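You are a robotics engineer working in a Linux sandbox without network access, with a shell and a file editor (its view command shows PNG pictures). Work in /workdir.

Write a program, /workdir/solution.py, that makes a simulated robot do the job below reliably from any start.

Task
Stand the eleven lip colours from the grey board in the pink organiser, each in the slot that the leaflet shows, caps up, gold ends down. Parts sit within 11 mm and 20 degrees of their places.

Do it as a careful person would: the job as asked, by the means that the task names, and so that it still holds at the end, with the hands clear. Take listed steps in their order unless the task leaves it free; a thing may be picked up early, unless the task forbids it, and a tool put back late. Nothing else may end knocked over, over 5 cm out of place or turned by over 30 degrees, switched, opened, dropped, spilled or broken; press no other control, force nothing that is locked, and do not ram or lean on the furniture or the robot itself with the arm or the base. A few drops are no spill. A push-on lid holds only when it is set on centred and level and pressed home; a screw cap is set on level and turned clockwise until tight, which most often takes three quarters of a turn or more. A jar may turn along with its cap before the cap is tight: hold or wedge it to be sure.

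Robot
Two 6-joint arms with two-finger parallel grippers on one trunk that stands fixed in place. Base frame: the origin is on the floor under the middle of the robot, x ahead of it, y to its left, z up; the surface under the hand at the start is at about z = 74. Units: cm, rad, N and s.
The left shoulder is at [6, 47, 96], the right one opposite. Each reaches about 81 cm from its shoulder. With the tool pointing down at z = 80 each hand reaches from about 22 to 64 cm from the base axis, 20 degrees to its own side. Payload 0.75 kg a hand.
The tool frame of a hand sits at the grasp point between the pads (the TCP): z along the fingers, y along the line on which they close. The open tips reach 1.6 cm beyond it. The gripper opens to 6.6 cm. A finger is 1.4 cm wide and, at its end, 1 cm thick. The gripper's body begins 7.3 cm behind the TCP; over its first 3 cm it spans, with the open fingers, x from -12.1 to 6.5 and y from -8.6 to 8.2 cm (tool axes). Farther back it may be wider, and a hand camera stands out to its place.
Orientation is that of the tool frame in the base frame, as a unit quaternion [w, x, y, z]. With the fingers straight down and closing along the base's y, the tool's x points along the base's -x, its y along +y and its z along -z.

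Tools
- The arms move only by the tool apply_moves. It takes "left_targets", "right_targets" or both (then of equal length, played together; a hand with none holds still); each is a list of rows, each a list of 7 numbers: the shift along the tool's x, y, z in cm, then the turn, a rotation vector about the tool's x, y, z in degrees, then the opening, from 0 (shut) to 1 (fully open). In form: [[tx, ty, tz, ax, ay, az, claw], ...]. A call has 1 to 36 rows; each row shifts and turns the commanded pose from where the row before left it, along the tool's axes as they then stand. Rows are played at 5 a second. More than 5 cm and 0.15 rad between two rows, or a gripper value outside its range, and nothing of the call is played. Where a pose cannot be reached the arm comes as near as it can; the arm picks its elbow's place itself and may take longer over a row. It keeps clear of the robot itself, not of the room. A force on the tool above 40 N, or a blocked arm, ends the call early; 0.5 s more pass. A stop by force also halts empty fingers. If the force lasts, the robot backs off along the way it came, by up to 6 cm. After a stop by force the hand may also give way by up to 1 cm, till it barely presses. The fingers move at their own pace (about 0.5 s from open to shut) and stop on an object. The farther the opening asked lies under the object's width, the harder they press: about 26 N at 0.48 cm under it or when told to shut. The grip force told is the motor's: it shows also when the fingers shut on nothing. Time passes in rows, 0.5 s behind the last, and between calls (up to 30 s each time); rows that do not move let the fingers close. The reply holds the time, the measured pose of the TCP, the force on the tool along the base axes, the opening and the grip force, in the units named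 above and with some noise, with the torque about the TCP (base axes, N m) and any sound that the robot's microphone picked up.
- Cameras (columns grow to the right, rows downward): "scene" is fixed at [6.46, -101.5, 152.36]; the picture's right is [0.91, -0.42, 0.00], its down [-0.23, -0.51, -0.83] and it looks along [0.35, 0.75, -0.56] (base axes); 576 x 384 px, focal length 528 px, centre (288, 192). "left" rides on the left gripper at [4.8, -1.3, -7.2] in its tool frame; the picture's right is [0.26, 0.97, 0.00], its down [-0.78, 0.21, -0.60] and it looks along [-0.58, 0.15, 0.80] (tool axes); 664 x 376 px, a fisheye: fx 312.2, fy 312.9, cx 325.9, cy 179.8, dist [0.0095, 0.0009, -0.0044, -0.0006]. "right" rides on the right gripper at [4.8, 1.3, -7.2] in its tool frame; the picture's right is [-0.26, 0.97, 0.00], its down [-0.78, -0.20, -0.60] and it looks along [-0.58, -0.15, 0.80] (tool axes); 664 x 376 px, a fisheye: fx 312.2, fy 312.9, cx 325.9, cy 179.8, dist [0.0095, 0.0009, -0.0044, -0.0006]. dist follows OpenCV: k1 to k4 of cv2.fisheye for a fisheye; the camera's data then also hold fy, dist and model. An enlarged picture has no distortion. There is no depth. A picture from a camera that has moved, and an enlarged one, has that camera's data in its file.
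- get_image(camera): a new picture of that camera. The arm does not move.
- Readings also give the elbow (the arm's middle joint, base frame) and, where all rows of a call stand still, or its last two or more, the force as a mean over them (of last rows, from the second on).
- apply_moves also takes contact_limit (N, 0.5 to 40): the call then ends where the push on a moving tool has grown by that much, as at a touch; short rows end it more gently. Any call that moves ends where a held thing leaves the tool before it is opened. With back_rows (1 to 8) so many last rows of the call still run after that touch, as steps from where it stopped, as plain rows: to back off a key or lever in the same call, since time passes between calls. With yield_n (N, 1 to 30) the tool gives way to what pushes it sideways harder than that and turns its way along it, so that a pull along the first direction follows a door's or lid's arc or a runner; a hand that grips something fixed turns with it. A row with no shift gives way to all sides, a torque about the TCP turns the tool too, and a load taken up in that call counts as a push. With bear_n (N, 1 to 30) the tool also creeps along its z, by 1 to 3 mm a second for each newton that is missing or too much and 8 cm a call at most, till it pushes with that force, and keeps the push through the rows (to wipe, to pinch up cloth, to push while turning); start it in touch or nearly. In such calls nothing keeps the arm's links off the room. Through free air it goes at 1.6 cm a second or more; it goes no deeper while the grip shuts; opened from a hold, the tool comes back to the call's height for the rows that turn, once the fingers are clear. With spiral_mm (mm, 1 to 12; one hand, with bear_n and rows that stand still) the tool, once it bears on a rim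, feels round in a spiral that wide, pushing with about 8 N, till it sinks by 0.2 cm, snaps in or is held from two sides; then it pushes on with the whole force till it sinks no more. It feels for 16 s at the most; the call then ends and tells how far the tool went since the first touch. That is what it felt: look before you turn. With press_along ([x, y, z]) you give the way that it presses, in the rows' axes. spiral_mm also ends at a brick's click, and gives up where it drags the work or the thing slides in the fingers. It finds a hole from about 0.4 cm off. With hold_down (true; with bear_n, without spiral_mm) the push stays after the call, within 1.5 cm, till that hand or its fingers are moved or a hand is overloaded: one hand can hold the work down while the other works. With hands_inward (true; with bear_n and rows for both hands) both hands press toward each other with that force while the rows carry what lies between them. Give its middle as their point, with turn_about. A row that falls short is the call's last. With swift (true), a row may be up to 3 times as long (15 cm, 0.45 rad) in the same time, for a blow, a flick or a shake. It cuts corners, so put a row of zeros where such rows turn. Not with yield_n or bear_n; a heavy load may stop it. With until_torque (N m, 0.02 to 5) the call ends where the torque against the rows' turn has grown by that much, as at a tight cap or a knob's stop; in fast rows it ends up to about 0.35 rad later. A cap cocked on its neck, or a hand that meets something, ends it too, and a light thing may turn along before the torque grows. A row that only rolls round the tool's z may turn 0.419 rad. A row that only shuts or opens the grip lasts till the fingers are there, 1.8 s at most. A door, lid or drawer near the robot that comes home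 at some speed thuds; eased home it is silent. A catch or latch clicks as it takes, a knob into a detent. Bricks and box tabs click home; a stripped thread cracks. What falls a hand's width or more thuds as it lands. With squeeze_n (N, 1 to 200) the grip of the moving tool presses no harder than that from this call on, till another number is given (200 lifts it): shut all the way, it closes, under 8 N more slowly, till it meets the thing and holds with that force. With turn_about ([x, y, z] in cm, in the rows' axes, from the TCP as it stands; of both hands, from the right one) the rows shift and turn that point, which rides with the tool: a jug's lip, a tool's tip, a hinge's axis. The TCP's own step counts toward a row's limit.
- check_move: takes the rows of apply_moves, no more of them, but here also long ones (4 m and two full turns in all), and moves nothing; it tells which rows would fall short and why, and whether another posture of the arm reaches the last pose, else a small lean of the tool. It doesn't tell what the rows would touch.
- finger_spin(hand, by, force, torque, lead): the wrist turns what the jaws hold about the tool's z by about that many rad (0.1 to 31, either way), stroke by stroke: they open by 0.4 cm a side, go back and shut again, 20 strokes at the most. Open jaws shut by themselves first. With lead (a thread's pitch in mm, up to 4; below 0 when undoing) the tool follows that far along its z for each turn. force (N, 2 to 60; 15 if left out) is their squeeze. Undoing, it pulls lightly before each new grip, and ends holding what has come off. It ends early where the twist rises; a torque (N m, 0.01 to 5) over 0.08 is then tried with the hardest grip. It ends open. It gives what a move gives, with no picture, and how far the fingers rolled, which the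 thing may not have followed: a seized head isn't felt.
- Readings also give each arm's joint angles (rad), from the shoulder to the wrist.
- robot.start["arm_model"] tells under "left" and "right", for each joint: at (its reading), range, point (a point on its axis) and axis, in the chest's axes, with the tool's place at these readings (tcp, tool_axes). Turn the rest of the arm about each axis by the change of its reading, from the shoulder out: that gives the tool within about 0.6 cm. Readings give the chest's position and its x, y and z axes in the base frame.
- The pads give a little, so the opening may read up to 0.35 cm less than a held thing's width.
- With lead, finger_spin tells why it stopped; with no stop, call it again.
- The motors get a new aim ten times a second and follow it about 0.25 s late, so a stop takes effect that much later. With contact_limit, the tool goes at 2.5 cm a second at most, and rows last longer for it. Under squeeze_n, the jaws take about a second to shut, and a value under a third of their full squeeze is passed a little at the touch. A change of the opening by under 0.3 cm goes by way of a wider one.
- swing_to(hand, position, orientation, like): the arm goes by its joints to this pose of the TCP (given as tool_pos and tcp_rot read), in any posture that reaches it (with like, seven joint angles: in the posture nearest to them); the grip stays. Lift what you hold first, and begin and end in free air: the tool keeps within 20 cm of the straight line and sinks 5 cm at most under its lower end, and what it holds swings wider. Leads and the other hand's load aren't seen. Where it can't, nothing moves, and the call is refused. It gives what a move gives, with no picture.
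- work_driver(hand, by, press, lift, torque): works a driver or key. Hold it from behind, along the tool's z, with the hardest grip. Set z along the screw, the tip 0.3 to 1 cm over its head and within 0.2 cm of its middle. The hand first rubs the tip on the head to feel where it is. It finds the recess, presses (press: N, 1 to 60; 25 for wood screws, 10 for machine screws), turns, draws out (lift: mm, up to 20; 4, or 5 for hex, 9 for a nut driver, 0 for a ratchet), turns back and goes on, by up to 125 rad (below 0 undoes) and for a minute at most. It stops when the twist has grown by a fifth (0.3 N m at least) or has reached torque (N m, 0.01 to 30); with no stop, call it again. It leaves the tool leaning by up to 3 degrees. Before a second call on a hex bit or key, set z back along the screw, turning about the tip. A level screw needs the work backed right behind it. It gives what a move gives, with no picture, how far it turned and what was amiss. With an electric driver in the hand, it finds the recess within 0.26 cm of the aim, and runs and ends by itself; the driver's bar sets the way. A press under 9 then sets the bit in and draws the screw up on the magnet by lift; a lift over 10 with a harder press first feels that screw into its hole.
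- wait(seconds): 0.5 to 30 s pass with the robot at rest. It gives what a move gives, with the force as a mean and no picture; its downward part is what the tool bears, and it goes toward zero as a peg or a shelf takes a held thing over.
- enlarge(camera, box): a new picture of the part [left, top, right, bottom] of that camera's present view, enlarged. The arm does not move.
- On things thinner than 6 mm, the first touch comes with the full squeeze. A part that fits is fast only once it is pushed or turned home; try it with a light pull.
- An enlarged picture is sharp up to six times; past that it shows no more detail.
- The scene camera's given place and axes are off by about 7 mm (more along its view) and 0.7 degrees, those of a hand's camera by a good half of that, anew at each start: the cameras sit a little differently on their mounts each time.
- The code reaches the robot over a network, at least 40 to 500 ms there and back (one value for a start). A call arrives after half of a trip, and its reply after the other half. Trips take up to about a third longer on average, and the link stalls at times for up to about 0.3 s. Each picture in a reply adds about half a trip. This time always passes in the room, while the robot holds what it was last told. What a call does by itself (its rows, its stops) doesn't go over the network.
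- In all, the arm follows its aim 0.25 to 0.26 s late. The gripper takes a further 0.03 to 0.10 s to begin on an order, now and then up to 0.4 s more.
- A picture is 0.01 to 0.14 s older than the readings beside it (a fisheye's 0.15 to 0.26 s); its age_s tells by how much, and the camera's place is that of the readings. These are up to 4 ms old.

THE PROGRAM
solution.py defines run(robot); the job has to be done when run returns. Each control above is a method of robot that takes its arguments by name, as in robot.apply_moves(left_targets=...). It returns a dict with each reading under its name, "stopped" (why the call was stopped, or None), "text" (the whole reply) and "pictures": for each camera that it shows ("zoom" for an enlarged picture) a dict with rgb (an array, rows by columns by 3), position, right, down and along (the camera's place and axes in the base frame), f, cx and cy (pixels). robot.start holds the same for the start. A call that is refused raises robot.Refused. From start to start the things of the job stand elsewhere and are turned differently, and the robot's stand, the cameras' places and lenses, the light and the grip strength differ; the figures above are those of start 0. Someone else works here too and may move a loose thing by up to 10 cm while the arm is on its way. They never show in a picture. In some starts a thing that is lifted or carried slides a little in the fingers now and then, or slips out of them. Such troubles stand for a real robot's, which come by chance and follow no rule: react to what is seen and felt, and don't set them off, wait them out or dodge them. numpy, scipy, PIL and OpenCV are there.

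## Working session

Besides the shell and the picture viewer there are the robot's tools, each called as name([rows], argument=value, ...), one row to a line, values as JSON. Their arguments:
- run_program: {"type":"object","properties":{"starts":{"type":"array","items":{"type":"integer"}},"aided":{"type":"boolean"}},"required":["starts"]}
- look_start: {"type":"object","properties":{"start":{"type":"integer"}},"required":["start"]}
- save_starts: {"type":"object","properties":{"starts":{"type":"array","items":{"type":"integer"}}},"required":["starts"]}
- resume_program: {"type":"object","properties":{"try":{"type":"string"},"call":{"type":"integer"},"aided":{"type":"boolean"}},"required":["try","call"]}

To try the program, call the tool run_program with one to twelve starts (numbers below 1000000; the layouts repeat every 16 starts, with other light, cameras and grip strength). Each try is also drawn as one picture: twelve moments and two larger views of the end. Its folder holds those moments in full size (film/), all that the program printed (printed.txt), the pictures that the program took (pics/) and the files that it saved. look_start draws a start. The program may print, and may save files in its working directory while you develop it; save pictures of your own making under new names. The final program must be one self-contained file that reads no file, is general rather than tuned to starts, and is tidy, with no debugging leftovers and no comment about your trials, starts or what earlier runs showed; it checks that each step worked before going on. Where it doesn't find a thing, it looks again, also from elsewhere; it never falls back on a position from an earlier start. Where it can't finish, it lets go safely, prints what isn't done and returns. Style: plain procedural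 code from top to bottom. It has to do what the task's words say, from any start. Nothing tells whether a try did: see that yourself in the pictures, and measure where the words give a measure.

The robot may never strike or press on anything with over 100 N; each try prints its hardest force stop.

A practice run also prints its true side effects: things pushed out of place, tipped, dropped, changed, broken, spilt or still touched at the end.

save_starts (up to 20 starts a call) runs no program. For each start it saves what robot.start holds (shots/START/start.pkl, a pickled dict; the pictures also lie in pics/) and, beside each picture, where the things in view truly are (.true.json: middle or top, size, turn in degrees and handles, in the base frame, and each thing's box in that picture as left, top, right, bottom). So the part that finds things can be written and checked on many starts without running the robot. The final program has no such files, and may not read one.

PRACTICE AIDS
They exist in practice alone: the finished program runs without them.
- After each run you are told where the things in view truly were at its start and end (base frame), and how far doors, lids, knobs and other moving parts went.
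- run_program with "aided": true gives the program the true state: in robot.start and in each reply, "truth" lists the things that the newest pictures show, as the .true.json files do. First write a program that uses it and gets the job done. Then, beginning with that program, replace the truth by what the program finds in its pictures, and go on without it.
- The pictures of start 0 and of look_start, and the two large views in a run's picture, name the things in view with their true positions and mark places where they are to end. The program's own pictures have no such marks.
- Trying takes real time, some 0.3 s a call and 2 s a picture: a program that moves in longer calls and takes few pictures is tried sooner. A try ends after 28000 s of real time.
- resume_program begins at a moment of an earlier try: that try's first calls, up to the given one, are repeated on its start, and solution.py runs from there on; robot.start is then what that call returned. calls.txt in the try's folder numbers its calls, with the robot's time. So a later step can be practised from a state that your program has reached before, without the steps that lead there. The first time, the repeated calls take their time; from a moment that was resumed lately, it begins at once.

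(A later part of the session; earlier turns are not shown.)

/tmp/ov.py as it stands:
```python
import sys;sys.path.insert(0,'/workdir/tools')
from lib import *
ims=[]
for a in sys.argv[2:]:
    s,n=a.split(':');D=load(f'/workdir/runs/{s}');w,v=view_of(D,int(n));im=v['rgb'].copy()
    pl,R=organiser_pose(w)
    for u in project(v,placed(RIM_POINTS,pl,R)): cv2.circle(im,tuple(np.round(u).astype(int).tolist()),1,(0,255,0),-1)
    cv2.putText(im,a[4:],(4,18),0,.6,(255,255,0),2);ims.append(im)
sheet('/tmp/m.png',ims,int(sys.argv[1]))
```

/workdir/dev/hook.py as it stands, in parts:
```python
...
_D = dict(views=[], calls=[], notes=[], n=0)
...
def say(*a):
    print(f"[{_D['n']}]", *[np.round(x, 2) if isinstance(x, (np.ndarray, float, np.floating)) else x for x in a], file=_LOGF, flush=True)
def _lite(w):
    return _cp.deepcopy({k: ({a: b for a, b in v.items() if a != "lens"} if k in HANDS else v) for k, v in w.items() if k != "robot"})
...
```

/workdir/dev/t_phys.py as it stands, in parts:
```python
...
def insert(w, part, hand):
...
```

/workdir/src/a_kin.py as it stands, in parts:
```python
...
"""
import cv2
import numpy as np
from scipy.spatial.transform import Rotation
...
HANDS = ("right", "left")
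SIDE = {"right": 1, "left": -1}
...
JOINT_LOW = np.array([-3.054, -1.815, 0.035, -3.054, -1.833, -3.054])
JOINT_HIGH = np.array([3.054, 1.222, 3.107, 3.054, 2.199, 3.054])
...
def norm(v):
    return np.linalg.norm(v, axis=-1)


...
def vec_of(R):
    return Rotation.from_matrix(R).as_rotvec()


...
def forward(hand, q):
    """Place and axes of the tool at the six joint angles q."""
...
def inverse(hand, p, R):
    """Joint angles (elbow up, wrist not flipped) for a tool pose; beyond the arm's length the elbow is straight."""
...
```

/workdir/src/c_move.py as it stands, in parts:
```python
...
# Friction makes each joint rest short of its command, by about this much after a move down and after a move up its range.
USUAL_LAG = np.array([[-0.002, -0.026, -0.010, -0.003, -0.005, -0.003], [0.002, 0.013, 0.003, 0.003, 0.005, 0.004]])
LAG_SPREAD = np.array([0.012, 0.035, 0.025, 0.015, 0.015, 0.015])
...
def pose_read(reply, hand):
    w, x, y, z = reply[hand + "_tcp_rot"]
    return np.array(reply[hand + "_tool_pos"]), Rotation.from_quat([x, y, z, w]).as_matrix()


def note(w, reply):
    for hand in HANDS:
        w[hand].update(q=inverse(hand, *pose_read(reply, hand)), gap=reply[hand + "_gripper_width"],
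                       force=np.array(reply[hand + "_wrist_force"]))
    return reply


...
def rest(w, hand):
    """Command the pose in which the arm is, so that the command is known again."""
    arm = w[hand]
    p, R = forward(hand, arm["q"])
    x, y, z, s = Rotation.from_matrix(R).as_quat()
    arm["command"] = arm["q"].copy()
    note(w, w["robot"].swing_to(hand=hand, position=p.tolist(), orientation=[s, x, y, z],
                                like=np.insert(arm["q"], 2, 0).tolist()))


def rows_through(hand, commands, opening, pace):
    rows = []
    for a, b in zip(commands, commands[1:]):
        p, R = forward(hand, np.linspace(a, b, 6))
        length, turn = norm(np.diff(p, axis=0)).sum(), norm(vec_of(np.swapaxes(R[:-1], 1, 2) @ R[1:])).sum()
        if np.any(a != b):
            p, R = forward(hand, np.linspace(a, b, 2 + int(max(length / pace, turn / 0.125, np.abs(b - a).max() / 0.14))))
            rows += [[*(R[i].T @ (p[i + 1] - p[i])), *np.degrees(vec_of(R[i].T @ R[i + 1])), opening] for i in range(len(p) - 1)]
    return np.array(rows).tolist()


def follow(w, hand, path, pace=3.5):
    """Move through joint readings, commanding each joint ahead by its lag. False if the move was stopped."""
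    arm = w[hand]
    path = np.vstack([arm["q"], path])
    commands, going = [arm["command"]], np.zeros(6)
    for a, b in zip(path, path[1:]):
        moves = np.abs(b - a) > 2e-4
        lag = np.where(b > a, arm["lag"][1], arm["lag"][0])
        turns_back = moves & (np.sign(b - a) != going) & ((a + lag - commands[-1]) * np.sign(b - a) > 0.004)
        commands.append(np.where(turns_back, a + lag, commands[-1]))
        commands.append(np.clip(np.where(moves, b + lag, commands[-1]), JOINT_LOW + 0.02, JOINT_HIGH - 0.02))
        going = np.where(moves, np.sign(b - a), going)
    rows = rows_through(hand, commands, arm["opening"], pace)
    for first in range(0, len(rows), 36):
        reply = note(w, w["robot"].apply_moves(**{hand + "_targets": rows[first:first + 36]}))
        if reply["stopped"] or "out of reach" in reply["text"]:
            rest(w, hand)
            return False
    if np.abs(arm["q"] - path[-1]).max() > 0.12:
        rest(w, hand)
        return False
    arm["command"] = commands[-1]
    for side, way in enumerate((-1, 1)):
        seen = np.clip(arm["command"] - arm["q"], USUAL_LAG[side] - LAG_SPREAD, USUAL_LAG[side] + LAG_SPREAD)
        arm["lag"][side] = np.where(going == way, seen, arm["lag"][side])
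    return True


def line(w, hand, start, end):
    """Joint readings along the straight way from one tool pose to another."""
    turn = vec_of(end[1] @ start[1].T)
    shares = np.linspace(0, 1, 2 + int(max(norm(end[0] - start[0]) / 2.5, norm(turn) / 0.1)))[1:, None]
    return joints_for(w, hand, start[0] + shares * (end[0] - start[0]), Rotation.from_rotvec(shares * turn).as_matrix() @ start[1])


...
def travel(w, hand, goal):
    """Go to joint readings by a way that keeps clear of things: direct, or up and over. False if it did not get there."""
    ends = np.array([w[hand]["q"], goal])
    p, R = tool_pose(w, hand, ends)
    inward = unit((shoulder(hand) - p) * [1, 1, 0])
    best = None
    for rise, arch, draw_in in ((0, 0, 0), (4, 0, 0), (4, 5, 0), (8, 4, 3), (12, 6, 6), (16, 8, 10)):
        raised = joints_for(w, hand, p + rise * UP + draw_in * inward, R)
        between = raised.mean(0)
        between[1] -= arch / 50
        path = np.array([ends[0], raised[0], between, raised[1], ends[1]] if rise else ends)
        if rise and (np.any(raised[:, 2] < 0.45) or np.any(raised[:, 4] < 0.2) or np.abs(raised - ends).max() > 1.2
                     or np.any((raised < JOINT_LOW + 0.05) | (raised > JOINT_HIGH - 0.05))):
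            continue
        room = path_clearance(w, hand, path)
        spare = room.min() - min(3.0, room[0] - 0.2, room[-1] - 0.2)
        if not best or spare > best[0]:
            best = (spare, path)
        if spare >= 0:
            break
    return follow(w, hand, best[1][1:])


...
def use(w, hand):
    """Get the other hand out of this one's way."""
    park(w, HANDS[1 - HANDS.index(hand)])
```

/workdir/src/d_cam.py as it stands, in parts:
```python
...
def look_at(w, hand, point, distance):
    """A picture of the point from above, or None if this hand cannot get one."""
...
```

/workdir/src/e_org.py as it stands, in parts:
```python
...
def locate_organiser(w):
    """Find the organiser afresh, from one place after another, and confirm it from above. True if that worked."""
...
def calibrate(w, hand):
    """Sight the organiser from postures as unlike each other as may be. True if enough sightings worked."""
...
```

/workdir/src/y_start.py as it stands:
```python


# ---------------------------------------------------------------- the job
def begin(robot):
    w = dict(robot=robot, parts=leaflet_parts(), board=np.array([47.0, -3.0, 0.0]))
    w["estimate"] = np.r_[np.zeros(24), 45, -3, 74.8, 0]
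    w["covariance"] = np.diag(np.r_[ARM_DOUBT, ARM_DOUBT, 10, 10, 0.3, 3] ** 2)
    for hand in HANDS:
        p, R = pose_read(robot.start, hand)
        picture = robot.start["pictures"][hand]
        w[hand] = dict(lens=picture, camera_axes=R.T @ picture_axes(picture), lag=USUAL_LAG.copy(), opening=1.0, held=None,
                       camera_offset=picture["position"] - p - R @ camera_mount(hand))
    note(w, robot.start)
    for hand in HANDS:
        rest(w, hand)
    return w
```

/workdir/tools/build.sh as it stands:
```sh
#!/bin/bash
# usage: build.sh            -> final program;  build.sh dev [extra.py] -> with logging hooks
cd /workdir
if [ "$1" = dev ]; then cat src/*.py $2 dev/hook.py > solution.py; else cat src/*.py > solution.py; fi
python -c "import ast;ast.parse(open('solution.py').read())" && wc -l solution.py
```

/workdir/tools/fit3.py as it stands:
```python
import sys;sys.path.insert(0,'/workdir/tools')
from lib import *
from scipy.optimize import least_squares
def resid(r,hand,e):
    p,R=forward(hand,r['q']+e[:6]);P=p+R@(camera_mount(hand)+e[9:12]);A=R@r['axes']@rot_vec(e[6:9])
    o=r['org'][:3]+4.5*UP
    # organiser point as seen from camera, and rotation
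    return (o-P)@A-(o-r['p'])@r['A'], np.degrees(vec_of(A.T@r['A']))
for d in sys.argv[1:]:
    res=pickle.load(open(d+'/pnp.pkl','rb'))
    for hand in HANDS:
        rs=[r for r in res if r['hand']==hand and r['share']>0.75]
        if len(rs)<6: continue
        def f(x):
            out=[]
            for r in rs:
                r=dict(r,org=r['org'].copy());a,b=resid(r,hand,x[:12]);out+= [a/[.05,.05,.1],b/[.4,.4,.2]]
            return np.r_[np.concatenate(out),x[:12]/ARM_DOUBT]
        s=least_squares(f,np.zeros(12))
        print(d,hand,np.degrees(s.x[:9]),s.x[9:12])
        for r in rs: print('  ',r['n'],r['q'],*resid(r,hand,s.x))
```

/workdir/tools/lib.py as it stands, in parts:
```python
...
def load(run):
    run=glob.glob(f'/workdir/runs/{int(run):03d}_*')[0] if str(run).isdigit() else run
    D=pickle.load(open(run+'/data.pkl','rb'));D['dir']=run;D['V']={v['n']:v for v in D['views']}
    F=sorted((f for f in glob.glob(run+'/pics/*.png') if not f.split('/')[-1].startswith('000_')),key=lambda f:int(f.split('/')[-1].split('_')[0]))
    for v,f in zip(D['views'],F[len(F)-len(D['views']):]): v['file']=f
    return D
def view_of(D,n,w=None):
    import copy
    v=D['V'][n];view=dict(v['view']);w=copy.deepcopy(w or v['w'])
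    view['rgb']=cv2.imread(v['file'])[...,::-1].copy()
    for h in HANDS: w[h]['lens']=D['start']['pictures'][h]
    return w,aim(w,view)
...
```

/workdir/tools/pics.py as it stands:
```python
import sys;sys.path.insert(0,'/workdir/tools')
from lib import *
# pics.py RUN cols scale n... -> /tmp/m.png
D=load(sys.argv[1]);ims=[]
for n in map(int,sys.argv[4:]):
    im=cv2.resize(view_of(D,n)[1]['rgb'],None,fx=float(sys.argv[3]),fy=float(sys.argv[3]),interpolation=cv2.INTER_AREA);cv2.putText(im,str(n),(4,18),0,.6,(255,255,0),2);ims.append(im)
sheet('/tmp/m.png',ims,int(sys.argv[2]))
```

```bash
cd /workdir; cat > /tmp/t.py <<'E'
import sys;sys.path.insert(0,'/workdir/tools')
from lib import *
for d in sys.argv[1:]:
    D=load(d);C={c['n']:c for c in D['calls']}
    print(d,{k:v for k,v in D['views'][0]['view'].items() if k in('f','fy','cx','cy','dist','age_s')})
    for v in D['views'][:7]:
        n=v['n'];c=C[n-1];h=v['view']['hand']
        q0=inverse(h,*pose_read(c['r'],h))
        print('  ',n,'prev t',c['r']['time'],'pic',C[n]['r'].get('time'),C[n]['r']['text'][:60].replace('\n','|'),'age',v['view'].get('age_s'),'dq',(v['view']['q']-q0)*1000, 'rows',len(c['k'].get(h+'_targets',[])), 'next t',C.get(n+1,C[n])['r'].get('time'),len(C.get(n+1,C[n])['k'].get(h+'_targets',[])))
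E
python /tmp/t.py runs/010_start10{0,3,4,9}
```

```text
runs/010_start100 {'f': 312.2, 'cx': 325.9, 'cy': 179.8, 'fy': 312.9, 'dist': array([ 0.01,  0.  , -0.  , -0.  ]), 'age_s': 0.229}
   5 prev t 6.7 pic None taken age 0.229 dq [-1.32 -1.44  3.37  4.28 -4.14 -0.85] rows 12 next t 12.2 4
   7 prev t 12.2 pic None taken age 0.218 dq [-0.34  0.06  3.62  0.87 -4.23 -1.3 ] rows 4 next t 20.1 17
   10 prev t 24.2 pic None taken age 0.218 dq [  0.44   7.51 -13.6   -1.18   8.57   3.09] rows 17 next t 32.2 17
   13 prev t 35.1 pic None taken age 0.209 dq [-1.48  3.87 -3.46  3.22  0.16 -0.76] rows 11 next t 42.1 11
   16 prev t 45.4 pic None taken age 0.219 dq [-0.05  4.27 -5.58  0.75  1.38  3.24] rows 13 next t 52.5 13
   19 prev t 55.4 pic None taken age 0.222 dq [-0.06  5.76 -6.81  2.42  3.24  3.24] rows 11 next t 60.7 7
   21 prev t 60.7 pic None taken age 0.233 dq [-0.02  0.7   0.99  0.6  -1.32  2.  ] rows 7 next t 65.0 2
runs/010_start103 {'f': 312.2, 'cx': 325.9, 'cy': 179.8, 'fy': 312.9, 'dist': array([ 0.01,  0.  , -0.  , -0.  ]), 'age_s': 0.167}
   5 prev t 6.9 pic None taken age 0.167 dq [-0.29 -1.49  1.7  -0.86 -0.82  0.35] rows 13 next t 12.1 3
   7 prev t 12.1 pic None taken age 0.192 dq [ 0.38 -0.19 -0.63 -1.11 -0.52  1.41] rows 3 next t 16.7 2
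   9 prev t 16.7 pic None taken age 0.176 dq [ 0.45 -0.05 -0.93 -1.18  1.78 -0.6 ] rows 2 next t 24.8 36
   12 prev t 26.3 pic None taken age 0.178 dq [ 0.28 -2.29  2.97 -4.28 -0.4   2.33] rows 5 next t 30.3 15
   14 prev t 30.3 pic None taken age 0.178 dq [ 0.11  3.05 -5.79  2.95  2.51 -3.94] rows 15 next t 35.9 24
   16 prev t 35.9 pic None taken age 0.17 dq [-0.15  0.29 -0.46 -0.43  1.92 -0.08] rows 24 next t 43.8 35
   18 prev t 43.8 pic None taken age 0.197 dq [-0.1  -0.97  1.9  -0.77  2.91  4.05] rows 35 next t 47.7 15
runs/010_start104 {'f': 312.2, 'cx': 325.9, 'cy': 179.8, 'fy': 312.9, 'dist': array([ 0.01,  0.  , -0.  , -0.  ]), 'age_s': 0.224}
   5 prev t 8.8 pic None taken age 0.224 dq [ 0.2  -0.79  1.46 -0.95 -3.06  3.52] rows 13 next t 14.5 5
   7 prev t 14.5 pic None taken age 0.223 dq [-0.37  0.06  1.38 -0.94 -5.43 -0.26] rows 5 next t 19.9 1
   9 prev t 19.9 pic None taken age 0.222 dq [ 0.34  0.14  1.4   0.07 -0.93  0.04] rows 1 next t 28.9 36
   12 prev t 32.7 pic None taken age 0.235 dq [ 2.05 -1.46  1.56  5.63  0.77 -7.21] rows 14 next t 38.1 18
   14 prev t 38.1 pic None taken age 0.24 dq [-0.09  3.37 -0.84  1.7  -0.29 -0.33] rows 18 next t 47.1 36
   17 prev t 51.6 pic None taken age 0.219 dq [-0.91  1.83  1.35  1.58  2.7  -1.02] rows 18 next t 60.5 36
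   20 prev t 62.2 pic None taken age 0.24 dq [-0.56 -0.06 -1.36  0.74  0.39 -5.41] rows 4 next t 65.5 8
runs/010_start109 {'f': 312.2, 'cx': 325.9, 'cy': 179.8, 'fy': 312.9, 'dist': array([ 0.01,  0.  , -0.  , -0.  ]), 'age_s': 0.22}
   5 prev t 7.0 pic None taken age 0.22 dq [-1.27  1.48 -2.55  0.32  2.51 -0.66] rows 13 next t 12.0 4
   7 prev t 12.0 pic None taken age 0.246 dq [-1.97 -1.34  3.5   0.71 -2.25 -1.94] rows 4 next t 16.2 2
   9 prev t 16.2 pic None taken age 0.226 dq [ 0.41 -0.38 -0.17 -3.76  0.62  1.73] rows 2 next t 27.8 36
   12 prev t 29.4 pic None taken age 0.24 dq [-2.2  -1.21  0.94 -6.15 -2.92  0.95] rows 5 next t 33.4 15
   14 prev t 33.4 pic None taken age 0.234 dq [-0.86 -0.47  1.03  3.5  -0.41 -0.4 ] rows 15 next t 40.5 13
   16 prev t 40.5 pic None taken age 0.234 dq [-0.86 -2.11  2.98  1.19 -1.32 -0.84] rows 13 next t 48.6 36
   19 prev t 52.0 pic None taken age 0.226 dq [-2.9   3.21  0.39 -4.88  1.53  2.3 ] rows 14 next t None 0
```

```bash
cd /workdir; python tools/pics.py 9 3 0.75 66 153 218 283 324 388 58 210 316
```

```text
(no output)
```

View /tmp/m.png

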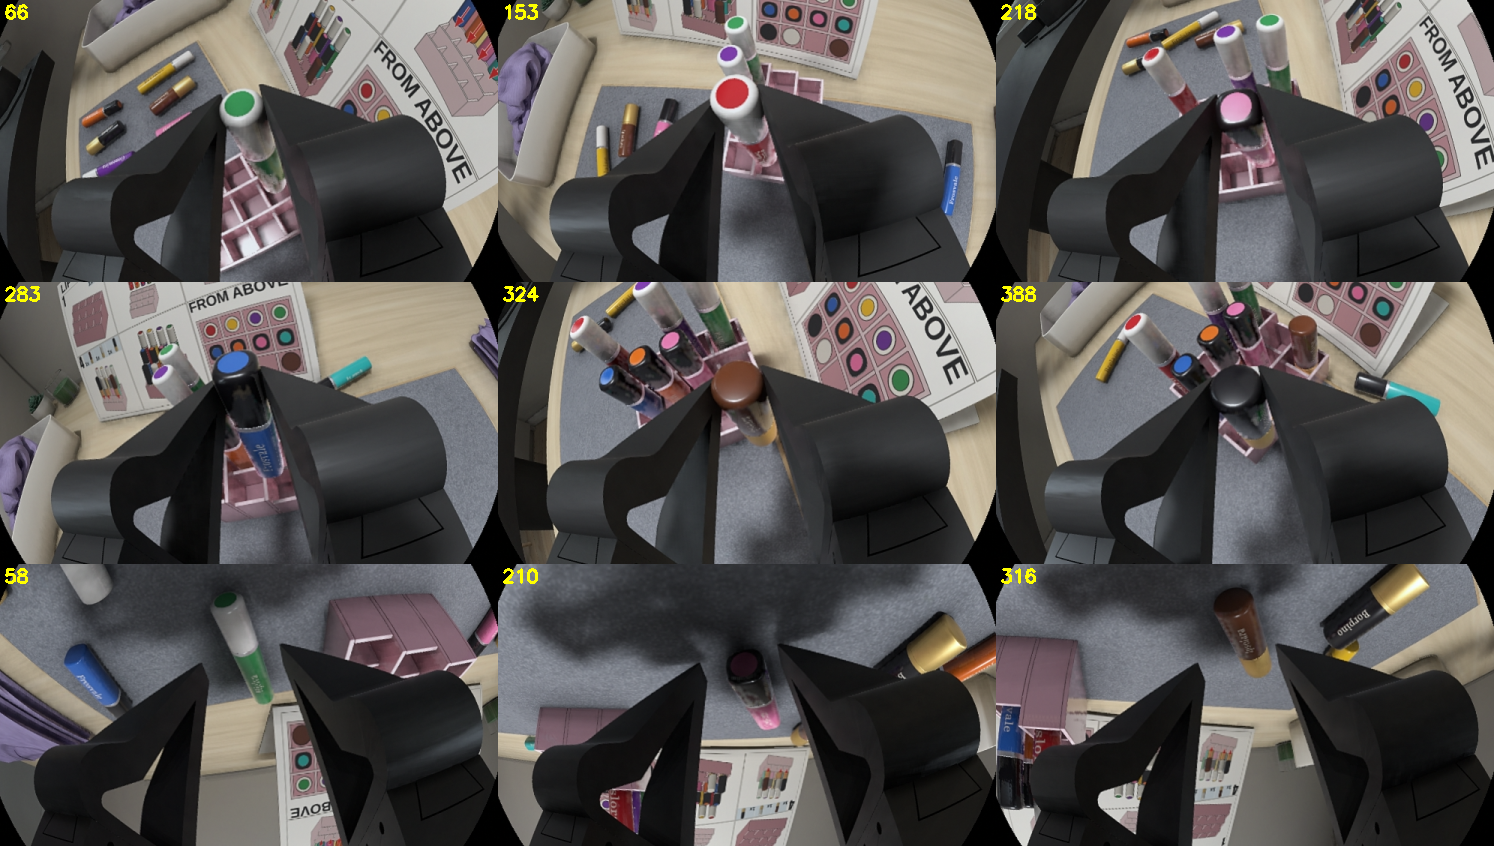

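```bash
cd /workdir; python - <<'E'
import sys;sys.path.insert(0,'/workdir/tools')
from lib import *
D=load(9);print({k:(v.shape if hasattr(v,'shape') and v.size>3 else v) for k,v in view_of(D,68)[1].items()})
print(view_of(D,68)[1]['rgb'].shape)
E
python tools/pics.py 9 4 0.55 68 155 220 262 285 326 348 390
```

```text
{'position': array([57.51, -4.2 , 98.83]), 'right': array([ 0.91, -0.36, -0.21]), 'down': array([-0.41, -0.78, -0.47]), 'along': array([ 0.  ,  0.52, -0.86]), 'f': 797.4, 'cx': 206.8, 'cy': 145.0, 'age_s': 0.185, 'hand': 'right', 'q': (6,), 'gap': 1.67, 'axes': (3, 3), 'n': 68, 'rgb': (664, 664, 3)}
(664, 664, 3)
```

View /tmp/m.png

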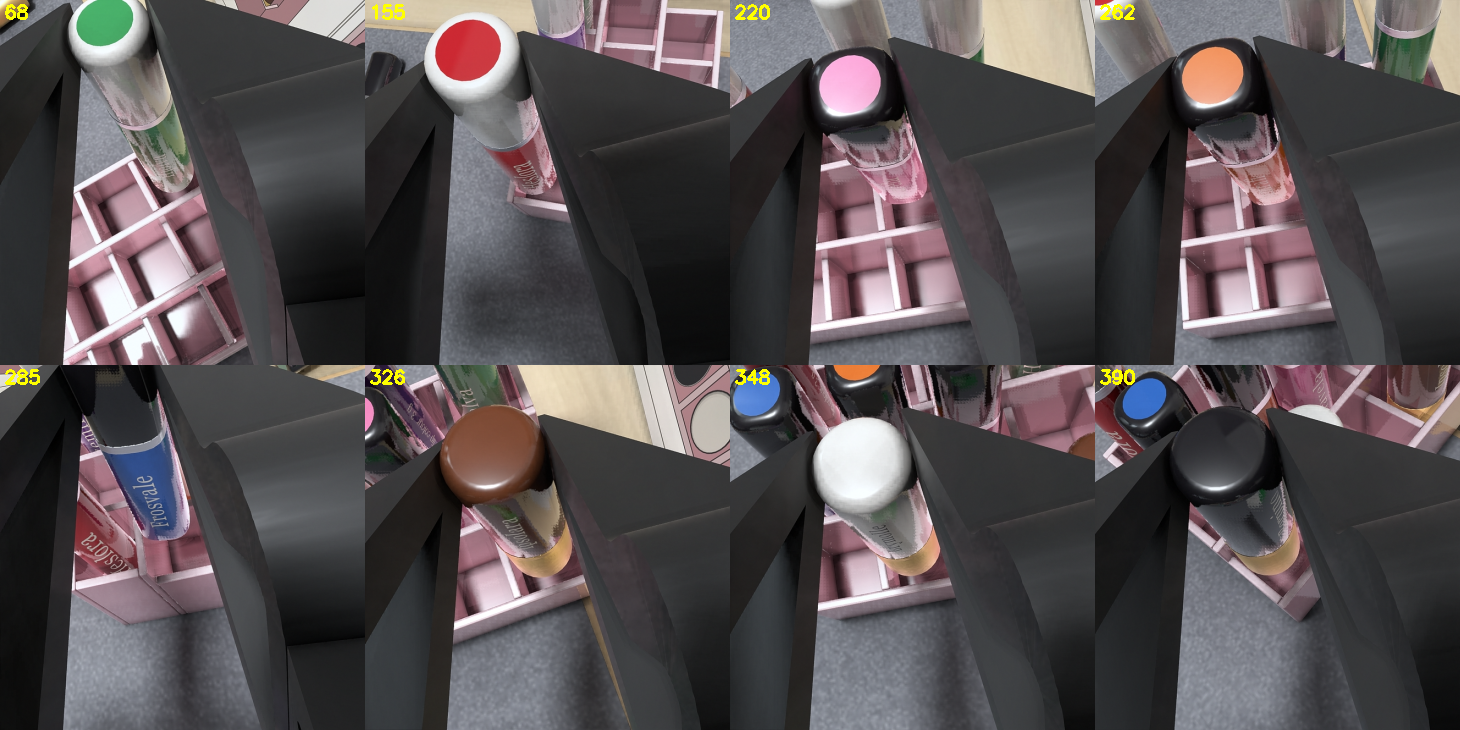

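```bash
cd /workdir; python - <<'E'
import re
s=open('src/c_move.py').read()
a=s.index('def rows_through');b=s.index('def line(')
s=s[:a]+'''def rows_through(hand, commands, opening, pace):
    """Rows that lead through these joint commands, then stand still while the arm settles."""
    rows = []
    for a, b in zip(commands, commands[1:]):
        if np.any(a != b):
            shares = np.linspace(0, 1, 25)
            p, R = forward(hand, a + shares[:, None] * (b - a))
            needed = np.maximum(norm(np.diff(p, axis=0)) / pace, norm(vec_of(np.swapaxes(R[:-1], 1, 2) @ R[1:])) / 0.135)
            needed = np.r_[0, np.cumsum(np.maximum(needed, np.abs(b - a).max() / 24 / 0.14))]
            shares = np.interp(np.linspace(0, needed[-1], 2 + int(needed[-1])), needed, shares)
            p, R = forward(hand, a + shares[:, None] * (b - a))
            rows += [[*(R[i].T @ (p[i + 1] - p[i])), *np.degrees(vec_of(R[i].T @ R[i + 1])), opening] for i in range(len(p) - 1)]
    return np.array(rows + 2 * [[0, 0, 0, 0, 0, 0, opening]]).tolist()


def follow(w, hand, path, pace=3.5, free_air=False):
    """Move through joint readings, commanding each joint ahead by its lag. False if the move was stopped."""
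    arm = w[hand]
    if free_air:
        arm["lag"] = arm["usual_lag"].copy()
    path = np.vstack([arm["q"], path])
    commands, going = [arm["command"]], np.zeros(6)
    for a, b in zip(path, path[1:]):
        moves = np.abs(b - a) > 2e-4
        lag = np.where(b > a, arm["lag"][1], arm["lag"][0])
        turns_back = moves & (np.sign(b - a) != going) & ((a + lag - commands[-1]) * np.sign(b - a) > 0.004)
        commands.append(np.where(turns_back, a + lag, commands[-1]))
        commands.append(np.clip(np.where(moves, b + lag, commands[-1]), JOINT_LOW + 0.02, JOINT_HIGH - 0.02))
        going = np.where(moves, np.sign(b - a), going)
    rows = rows_through(hand, commands, arm["opening"], pace)
    for first in range(0, len(rows), 36):
        reply = note(w, w["robot"].apply_moves(**{hand + "_targets": rows[first:first + 36]}))
        if reply["stopped"] or "out of reach" in reply["text"]:
            rest(w, hand)
            return False
    if np.abs(arm["q"] - path[-1]).max() > 0.12:
        rest(w, hand)
        return False
    arm["command"] = commands[-1]
    went = going == [[-1], [1]]
    lag = np.clip(arm["command"] - arm["q"], FIRST_LAG - LAG_SPREAD, FIRST_LAG + LAG_SPREAD)
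    if free_air:
        arm["usual_lag"] += 0.4 * (lag - arm["usual_lag"]) * (went & (np.abs(path[-1] - path[-2]) > 0.04))
    arm["lag"] = np.where(went, np.clip(lag, arm["usual_lag"] - LAG_SPREAD / 3, arm["usual_lag"] + LAG_SPREAD / 3), arm["lag"])
    return True


'''+s[b:]
s=s.replace('USUAL_LAG = np.array([[-0.002, -0.026, -0.010, -0.003, -0.005, -0.003], [0.002, 0.013, 0.003, 0.003, 0.005, 0.004]])','FIRST_LAG = np.array([[-0.002, -0.033, -0.017, -0.004, -0.006, -0.004], [0.002, 0.004, 0.0, 0.004, 0.006, 0.004]])')
s=s.replace('return follow(w, hand, best[1][1:])','return follow(w, hand, best[1][1:], free_air=True)')
open('src/c_move.py','w').write(s)
s=open('src/y_start.py').read()
s=s.replace('lag=USUAL_LAG.copy(), opening=1.0, held=None,\n                       camera_offset','opening=1.0, held=None,\n                       lag=FIRST_LAG.copy(), usual_lag=FIRST_LAG.copy(),\n                       camera_offset')
open('src/y_start.py','w').write(s)
s=open('src/d_cam.py').read()
s=s.replace('''    arm = w[hand]
    if point is None:''','''    arm = w[hand]
    time.sleep(0.3)  # a picture is older than its readings, so the arm must have been still for a while
    if point is None:''')
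open('src/d_cam.py','w').write(s)
s=open('src/a_kin.py').read()
s=s.replace('import cv2\n','import time\n\nimport cv2\n')
open('src/a_kin.py','w').write(s)
E
cat > dev/t_survey.py <<'E'

def run(robot):
    w = begin(robot)
    use(w, "right")
    ok = locate_organiser(w); say("located", ok)
    if not ok: return
    for hand in HANDS:
        calibrate(w, hand)
        s = SIDE[hand]
        for x, y in ((47, -4 - 12 * s), (40, -4 - 22 * s), (54, -4 - 22 * s)):
            v = look_at(w, hand, np.array([x, y, 75.7]), 29)
            say("survey", hand, x, y, v is not None)
    _D["final"] = _lite(w)
E
tools/build.sh dev dev/t_survey.py
```

```text
969 solution.py
```

run_program(starts=[100,103,109,101,102], aided=true)

```text
start 100: the program ran to its end; ended at 159 s after 58 calls; force stops 0; side effects: none; picture: runs/011_start100/film.png
truly, at the start (base frame, cm): pink stepped organiser middle [41.8, -0.5, 77.7], turned 133.0 degrees; red lip gloss middle [42.7, -21.1, 75.7], turned -98.0 degrees; yellow lip gloss middle [57.4, 20.1, 75.7], turned -85.0 degrees; purple lip gloss middle [43.3, 9.1, 75.7], turned 80.0 degrees; green lip gloss middle [56.1, -15.9, 75.7], turned 93.0 degrees; blue lip tint middle [55.0, -27.4, 75.7], turned -102.0 degrees; orange lip tint middle [43.4, 20.9, 75.7], turned -102.0 degrees; pink lip tint middle [57.3, 8.3, 75.7], turned -94.0 degrees; teal lip tint middle [41.7, -15.1, 75.7], turned -81.0 degrees; black lipstick middle [43.8, 14.9, 75.8], turned -87.0 degrees; white lipstick middle [40.8, -27.3, 75.8], turned 76.0 degrees; brown lipstick middle [57.0, 14.1, 75.8], turned 99.0 degrees; grey felt board middle [49.4, -3.4, 74.4], turned -92.0 degrees; white washing basket middle [57.5, 44.0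, 78.5], turned 180.0 degrees; lilac t-shirt middle [59.8, 44.8, 78.8]
truly, at the end (base frame, cm): pink stepped organiser middle [41.8, -0.5, 77.7], turned 133.0 degrees; red lip gloss middle [42.7, -21.1, 75.7], turned -98.0 degrees; yellow lip gloss middle [57.4, 20.1, 75.7], turned -85.0 degrees; purple lip gloss middle [43.3, 9.1, 75.7], turned 80.0 degrees; green lip gloss middle [56.1, -15.9, 75.7], turned 93.0 degrees; blue lip tint middle [55.0, -27.4, 75.7], turned -102.0 degrees; orange lip tint middle [43.4, 20.9, 75.7], turned -102.0 degrees; pink lip tint middle [57.3, 8.3, 75.7], turned -94.0 degrees; teal lip tint middle [41.7, -15.1, 75.7], turned -81.0 degrees; black lipstick middle [43.8, 14.9, 75.8], turned -87.0 degrees; white lipstick middle [40.8, -27.3, 75.8], turned 76.0 degrees; brown lipstick middle [57.0, 14.1, 75.8], turned 99.0 degrees; grey felt board middle [49.4, -3.4, 74.4], turned -92.0 degrees; lilac t-shirt middle [59.8, 44.8, 78.8]; white washing basket middle [57.5, 44.0, 78.5], turned 180.0 degrees; organiser leaflet middle [81.9, 0.0, 87.3], turned -92.0 degrees

start 103: the program ran to its end; ended at 124 s after 51 calls; force stops 0; side effects: none; picture: runs/011_start103/film.png
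truly, at the start (base frame, cm): pink stepped organiser middle [48.5, -3.7, 77.7], turned -15.0 degrees; red lip gloss middle [45.5, -19.0, 75.7], turned -97.0 degrees; yellow lip gloss middle [59.1, 22.6, 75.7], turned -84.0 degrees; purple lip gloss middle [45.4, 11.2, 75.7], turned 81.0 degrees; green lip gloss middle [58.8, -13.4, 75.7], turned 94.0 degrees; blue lip tint middle [58.0, -25.0, 75.7], turned -101.0 degrees; orange lip tint middle [45.1, 23.0, 75.7], turned -101.0 degrees; pink lip tint middle [59.3, 10.8, 75.7], turned -93.0 degrees; teal lip tint middle [44.4, -13.0, 75.7], turned -80.0 degrees; black lipstick middle [45.6, 17.0, 75.8], turned -86.0 degrees; white lipstick middle [43.8, -25.3, 75.8], turned 77.0 degrees; brown lipstick middle [58.8, 16.6, 75.8], turned 100.0 degrees; grey felt board middle [51.8, -1.1, 74.4], turned -91.0 degrees; white washing basket middle [62.5, 44.0, 78.5], turned 180.0 degrees; lilac t-shirt middle [64.8, 44.8, 78.8]
truly, at the end (base frame, cm): pink stepped organiser middle [48.5, -3.7, 77.7], turned -15.0 degrees; red lip gloss middle [45.5, -19.0, 75.7], turned -97.0 degrees; yellow lip gloss middle [59.1, 22.6, 75.7], turned -84.0 degrees; purple lip gloss middle [45.4, 11.2, 75.7], turned 81.0 degrees; green lip gloss middle [58.8, -13.4, 75.7], turned 94.0 degrees; blue lip tint middle [58.0, -25.0, 75.7], turned -101.0 degrees; orange lip tint middle [45.1, 23.0, 75.7], turned -101.0 degrees; pink lip tint middle [59.3, 10.8, 75.7], turned -93.0 degrees; teal lip tint middle [44.4, -13.0, 75.7], turned -80.0 degrees; black lipstick middle [45.6, 17.0, 75.8], turned -86.0 degrees; white lipstick middle [43.8, -25.3, 75.8], turned 77.0 degrees; brown lipstick middle [58.8, 16.6, 75.8], turned 100.0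 degrees; grey felt board middle [51.8, -1.1, 74.4], turned -91.0 degrees; lilac t-shirt middle [64.8, 44.8, 78.8]; white washing basket middle [62.5, 44.0, 78.5], turned 180.0 degrees; organiser leaflet middle [84.1, 3.3, 87.3], turned -107.0 degrees

start 109: the program ran to its end; ended at 120 s after 52 calls; force stops 0; side effects: none; picture: runs/011_start109/film.png
truly, at the start (base frame, cm): pink stepped organiser middle [43.0, -7.9, 77.7], turned -21.0 degrees; red lip gloss middle [46.6, -27.3, 75.7], turned -97.0 degrees; yellow lip gloss middle [60.7, 14.1, 75.7], turned -84.0 degrees; purple lip gloss middle [46.8, 2.9, 75.7], turned 81.0 degrees; green lip gloss middle [60.0, -21.9, 75.7], turned 94.0 degrees; blue lip tint middle [59.1, -33.4, 75.7], turned -101.0 degrees; orange lip tint middle [46.7, 14.7, 75.7], turned -101.0 degrees; pink lip tint middle [60.8, 2.3, 75.7], turned -93.0 degrees; teal lip tint middle [45.6, -21.3, 75.7], turned -80.0 degrees; black lipstick middle [47.2, 8.7, 75.8], turned -86.0 degrees; white lipstick middle [44.9, -33.6, 75.8], turned 77.0 degrees; brown lipstick middle [60.4, 8.1, 75.8], turned 100.0 degrees; grey felt board middle [53.1, -9.5, 74.4], turned -91.0 degrees
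truly, at the end (base frame, cm): pink stepped organiser middle [43.0, -7.9, 77.7], turned -21.0 degrees; red lip gloss middle [46.6, -27.3, 75.7], turned -97.0 degrees; yellow lip gloss middle [60.7, 14.1, 75.7], turned -84.0 degrees; purple lip gloss middle [46.8, 2.9, 75.7], turned 81.0 degrees; green lip gloss middle [60.0, -21.9, 75.7], turned 94.0 degrees; blue lip tint middle [59.1, -33.4, 75.7], turned -101.0 degrees; orange lip tint middle [46.7, 14.7, 75.7], turned -101.0 degrees; pink lip tint middle [60.8, 2.3, 75.7], turned -93.0 degrees; teal lip tint middle [45.6, -21.3, 75.7], turned -80.0 degrees; black lipstick middle [47.2, 8.7, 75.8], turned -86.0 degrees; white lipstick middle [44.9, -33.6, 75.8], turned 77.0 degrees; brown lipstick middle [60.4, 8.1, 75.8], turned 100.0 degrees; lilac t-shirt middle [64.7, 39.8, 78.8]; white washing basket middle [62.5, 39.0, 78.5], turned -180.0 degrees; grey felt board middle [53.1, -9.5, 74.4], turned -91.0 degrees; organiser leaflet middle [87.2, -5.2, 87.3], turned -76.0 degrees

start 101: the program ran to its end; ended at 154 s after 60 calls; force stops 0; side effects: none; picture: runs/011_start101/film.png
truly, at the start (base frame, cm): pink stepped organiser middle [41.9, -1.2, 77.7], turned 32.0 degrees; red lip gloss middle [48.1, -20.2, 75.7], turned -94.0 degrees; yellow lip gloss middle [59.5, 22.1, 75.7], turned -81.0 degrees; purple lip gloss middle [46.4, 10.0, 75.7], turned 84.0 degrees; green lip gloss middle [61.1, -13.9, 75.7], turned 97.0 degrees; blue lip tint middle [60.9, -25.5, 75.7], turned -98.0 degrees; orange lip tint middle [45.5, 21.8, 75.7], turned -98.0 degrees; pink lip tint middle [60.4, 10.3, 75.7], turned -90.0 degrees; teal lip tint middle [46.7, -14.2, 75.7],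 turned -77.0 degrees; black lipstick middle [46.4, 15.8, 75.8], turned -83.0 degrees; white lipstick middle [46.8, -26.5, 75.8], turned 80.0 degrees; brown lipstick middle [59.6, 16.1, 75.8], turned 103.0 degrees; grey felt board middle [53.4, -2.0, 74.4], turned -88.0 degrees; white washing basket middle [62.5, 44.0, 78.5], turned -180.0 degrees; lilac t-shirt middle [64.7, 44.8, 78.8]
truly, at the end (base frame, cm): pink stepped organiser middle [41.9, -1.2, 77.7], turned 32.0 degrees; red lip gloss middle [48.1, -20.2, 75.7], turned -94.0 degrees; yellow lip gloss middle [59.5, 22.1, 75.7], turned -81.0 degrees; purple lip gloss middle [46.4, 10.0, 75.7], turned 84.0 degrees; green lip gloss middle [61.1, -13.9, 75.7], turned 97.0 degrees; blue lip tint middle [60.9, -25.5, 75.7], turned -98.0 degrees; orange lip tint middle [45.5, 21.8, 75.7], turned -98.0 degrees; pink lip tint middle [60.4, 10.3, 75.7], turned -90.0 degrees; teal lip tint middle [46.7, -14.2, 75.7], turned -77.0 degrees; black lipstick middle [46.4, 15.8, 75.8], turned -83.0 degrees; white lipstick middle [46.8, -26.5, 75.8], turned 80.0 degrees; brown lipstick middle [59.6, 16.1, 75.8], turned 103.0 degrees; grey felt board middle [53.4, -2.0, 74.4], turned -88.0 degrees; lilac t-shirt middle [64.7, 44.8, 78.8]; white washing basket middle [62.5, 44.0, 78.5], turned -180.0 degrees; organiser leaflet middle [86.5, 6.8, 87.3], turned -96.0 degrees

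start 102: the program ran to its end; ended at 132 s after 52 calls; force stops 0; side effects: none; picture: runs/011_start102/film.png
truly, at the start (base frame, cm): pink stepped organiser middle [46.3, -10.7, 77.7], turned -150.0 degrees; red lip gloss middle [37.1, -31.0, 75.7], turned -93.0 degrees; yellow lip gloss middle [48.0, 11.3, 75.7], turned -80.0 degrees; purple lip gloss middle [35.0, -0.9, 75.7], turned 85.0 degrees; green lip gloss middle [50.0, -24.6, 75.7], turned 98.0 degrees; blue lip tint middle [49.9, -36.2, 75.7], turned -97.0 degrees; orange lip tint middle [34.0, 10.9, 75.7], turned -97.0 degrees; pink lip tint middle [49.0, -0.4, 75.7], turned -89.0 degrees; teal lip tint middle [35.6, -25.1, 75.7], turned -76.0 degrees; black lipstick middle [34.9, 4.9, 75.8], turned -82.0 degrees; white lipstick middle [35.8, -37.4, 75.8], turned 81.0 degrees; brown lipstick middle [48.1, 5.3, 75.8], turned 104.0 degrees; grey felt board middle [42.2, -12.8, 74.4], turned -87.0 degrees; lilac t-shirt middle [54.8, 34.8, 78.8]; white washing basket middle [52.5, 34.0, 78.5], turned 180.0 degrees
truly, at the end (base frame, cm): pink stepped organiser middle [46.3, -10.7, 77.7], turned -150.0 degrees; red lip gloss middle [37.1, -31.0, 75.7], turned -93.0 degrees; yellow lip gloss middle [48.0, 11.3, 75.7], turned -80.0 degrees; purple lip gloss middle [35.0, -0.9, 75.7], turned 85.0 degrees; green lip gloss middle [50.0, -24.6, 75.7], turned 98.0 degrees; blue lip tint middle [49.9, -36.2, 75.7], turned -97.0 degrees; orange lip tint middle [34.0, 10.9, 75.7], turned -97.0 degrees; pink lip tint middle [49.0, -0.4, 75.7], turned -89.0 degrees; teal lip tint middle [35.6, -25.1, 75.7], turned -76.0 degrees; black lipstick middle [34.9, 4.9, 75.8],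 turned -82.0 degrees; white lipstick middle [35.8, -37.4, 75.8], turned 81.0 degrees; brown lipstick middle [48.1, 5.3, 75.8], turned 104.0 degrees; lilac t-shirt middle [54.8, 34.8, 78.8]; white washing basket middle [52.5, 34.0, 78.5], turned 180.0 degrees; grey felt board middle [42.2, -12.8, 74.4], turned -87.0 degrees; organiser leaflet middle [75.3, -13.7, 87.3], turned -94.0 degrees
```

```bash
cd /workdir; for s in 100 101 102 103 109; do echo == $s; grep -v survey runs/011_start$s/log.txt | awk '/fit_organiser/{ if($1!=p) printf "%s%s ",$1,$3; p=$1; next}{print}' | cut -c1-400; done; cat > tools/calerr.py <<'E'
import sys;sys.path.insert(0,'/workdir/tools')
from lib import *
for d in sys.argv[1:]:
    D=load(d);o=[v['truth']['pink stepped organiser'] for v in D['views'] if v['truth'] and 'pink stepped organiser' in v['truth']][0]
    w=D['views'][-1]['w'];print(d,w['estimate'][24:27]-[*o['centre'][:2],74.8],np.round((np.degrees(w['estimate'][27])-o['yaw']+180)%360-180,2),np.sqrt(np.diag(w['covariance']))[24:27],'lag',w['right']['usual_lag'][:,1:3].ravel()*1000,w['left']['usual_lag'][:,1:3].ravel()*1000)
E
python tools/calerr.py runs/011_*
```

```text
== 100
[5]0.6 [7]0.63 [7] located True
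[9]0.6 [12]0.3 [15]0.96 [18]0.95 [20]0.97 [22]0.93 [25]0.96 [25] calibrate right True [ 0.58 -0.48 -0.17  3.92 -0.59 -6.1  -0.45  0.29  0.06] [-0.07  0.04 -0.05] 4.5s
[34]0.48 [37]0.74 [40]0.97 [43]0.03 [45]0.55 [48]0.45 [50]0.71 [52]0.97 [52] calibrate left True [-2.14  1.26 -1.32  1.58 -0.34  3.86 -0.66  0.65  0.35] [ 0.33  0.26 -1.04] 7.4s
== 101
[5]0.89 [7]0.9 [7] located True
[9]0.9 [12]0.97 [14]0.96 [16]0.94 [19]0.97 [21]0.97 [23]0.97 [23] calibrate right True [ 0.06  0.2  -0.24 -2.11  1.58  2.75 -0.59 -0.45 -0.16] [ 0.4  -0.26  0.12] 1.4s
[32]0.56 [35]0.5 [38]0.44 [41]0.39 [43]0.48 [46]0.49 [48]0.48 [50]0.48 [52]0.44 [54]0.48 [54] calibrate left True [-0.69 -0.84  0.52  0.62  1.41 -2.55 -0.26  0.59  0.61] [-0.27  0.13  0.83] 10.2s
== 102
[5]0.92 [7]0.89 [7] located True
[9]0.95 [12]0.97 [14]0.97 [16]0.92 [19]0.97 [21]0.97 [23]0.97 [23] calibrate right True [ 0.18  0.1  -0.5  -1.71  0.61 -1.72 -0.08  0.16  0.08] [ 0.06 -0.1  -0.22] 1.8s
[32]0.73 [35]0.73 [38]0.71 [40]0.73 [42]0.73 [44]0.76 [46]0.73 [46] calibrate left True [-2.54 -0.39  0.3   1.07 -0.04 -0.6   0.2   0.5   0.3 ] [ 0.75  0.12 -1.02] 1.5s
== 103
[5]0.88 [7]0.94 [7] located True
[9]0.9 [12]0.97 [14]0.96 [16]0.94 [18]0.97 [20]0.94 [22]0.97 [22] calibrate right True [-0.19 -0.25  0.52  0.22  0.9   1.93 -0.2  -0.06  0.02] [0.7  0.19 0.05] 1.6s
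[31]0.97 [34]0.95 [36]0.96 [38]0.92 [41]0.95 [43]0.96 [45]0.97 [45] calibrate left True [ 0.89  0.25  0.15 -2.38  0.87  2.6  -0.02 -0.11 -0.12] [-0.02 -0.22  0.25] 1.5s
== 109
[5]0.73 [7]0.87 [7] located True
[9]0.87 [12]0.97 [14]0.97 [16]0.9 [19]0.97 [21]0.97 [23]0.97 [23] calibrate right True [-0.16 -0.01 -0.4   2.05  0.98  0.64 -0.72  0.3   0.22] [ 0.16  0.14 -0.18] 1.6s
[32]0.84 [35]0.97 [37]0.84 [39]0.87 [42]0.95 [44]0.95 [46]0.81 [46] calibrate left True [-1.05 -0.1  -0.18  2.87  0.86 -1.44 -0.07  0.32  0.4 ] [ 0.18 -0.59 -0.39] 1.4s
runs/011_start100 [1.54 0.44 0.14] 1.3 [0.11 0.1  0.11] lag [-33.82 -20.66  -0.     5.49] [-33.32 -18.97  -4.03  -8.19]
runs/011_start101 [ 1.29 -1.6  -0.32] -0.74 [0.09 0.08 0.11] lag [-36.48 -20.48  -0.67   4.23] [-38.84 -13.29  -5.96  -3.26]
runs/011_start102 [-0.31  0.22  0.13] 2.36 [0.1  0.1  0.11] lag [-29.37 -12.33  -6.6   -5.69] [-36.38 -14.42  -4.09  -4.21]
runs/011_start103 [-0.51  0.02 -0.18] 0.25 [0.08 0.08 0.09] lag [-25.65 -15.97  -5.9   -4.83] [-38.76 -12.83  -4.22  -1.46]
runs/011_start109 [-0.05  0.08 -0.01] 0.56 [0.09 0.08 0.1 ] lag [-23.65 -15.82  -3.16  -0.19] [-41.8  -17.07  -1.66   0.91]
```

```bash
cd /workdir; python /tmp/ov.py 2 011_start101:32 011_start101:35 011_start102:32 011_start102:35 011_start100:7 011_start100:34
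```

```text
(no output)
```

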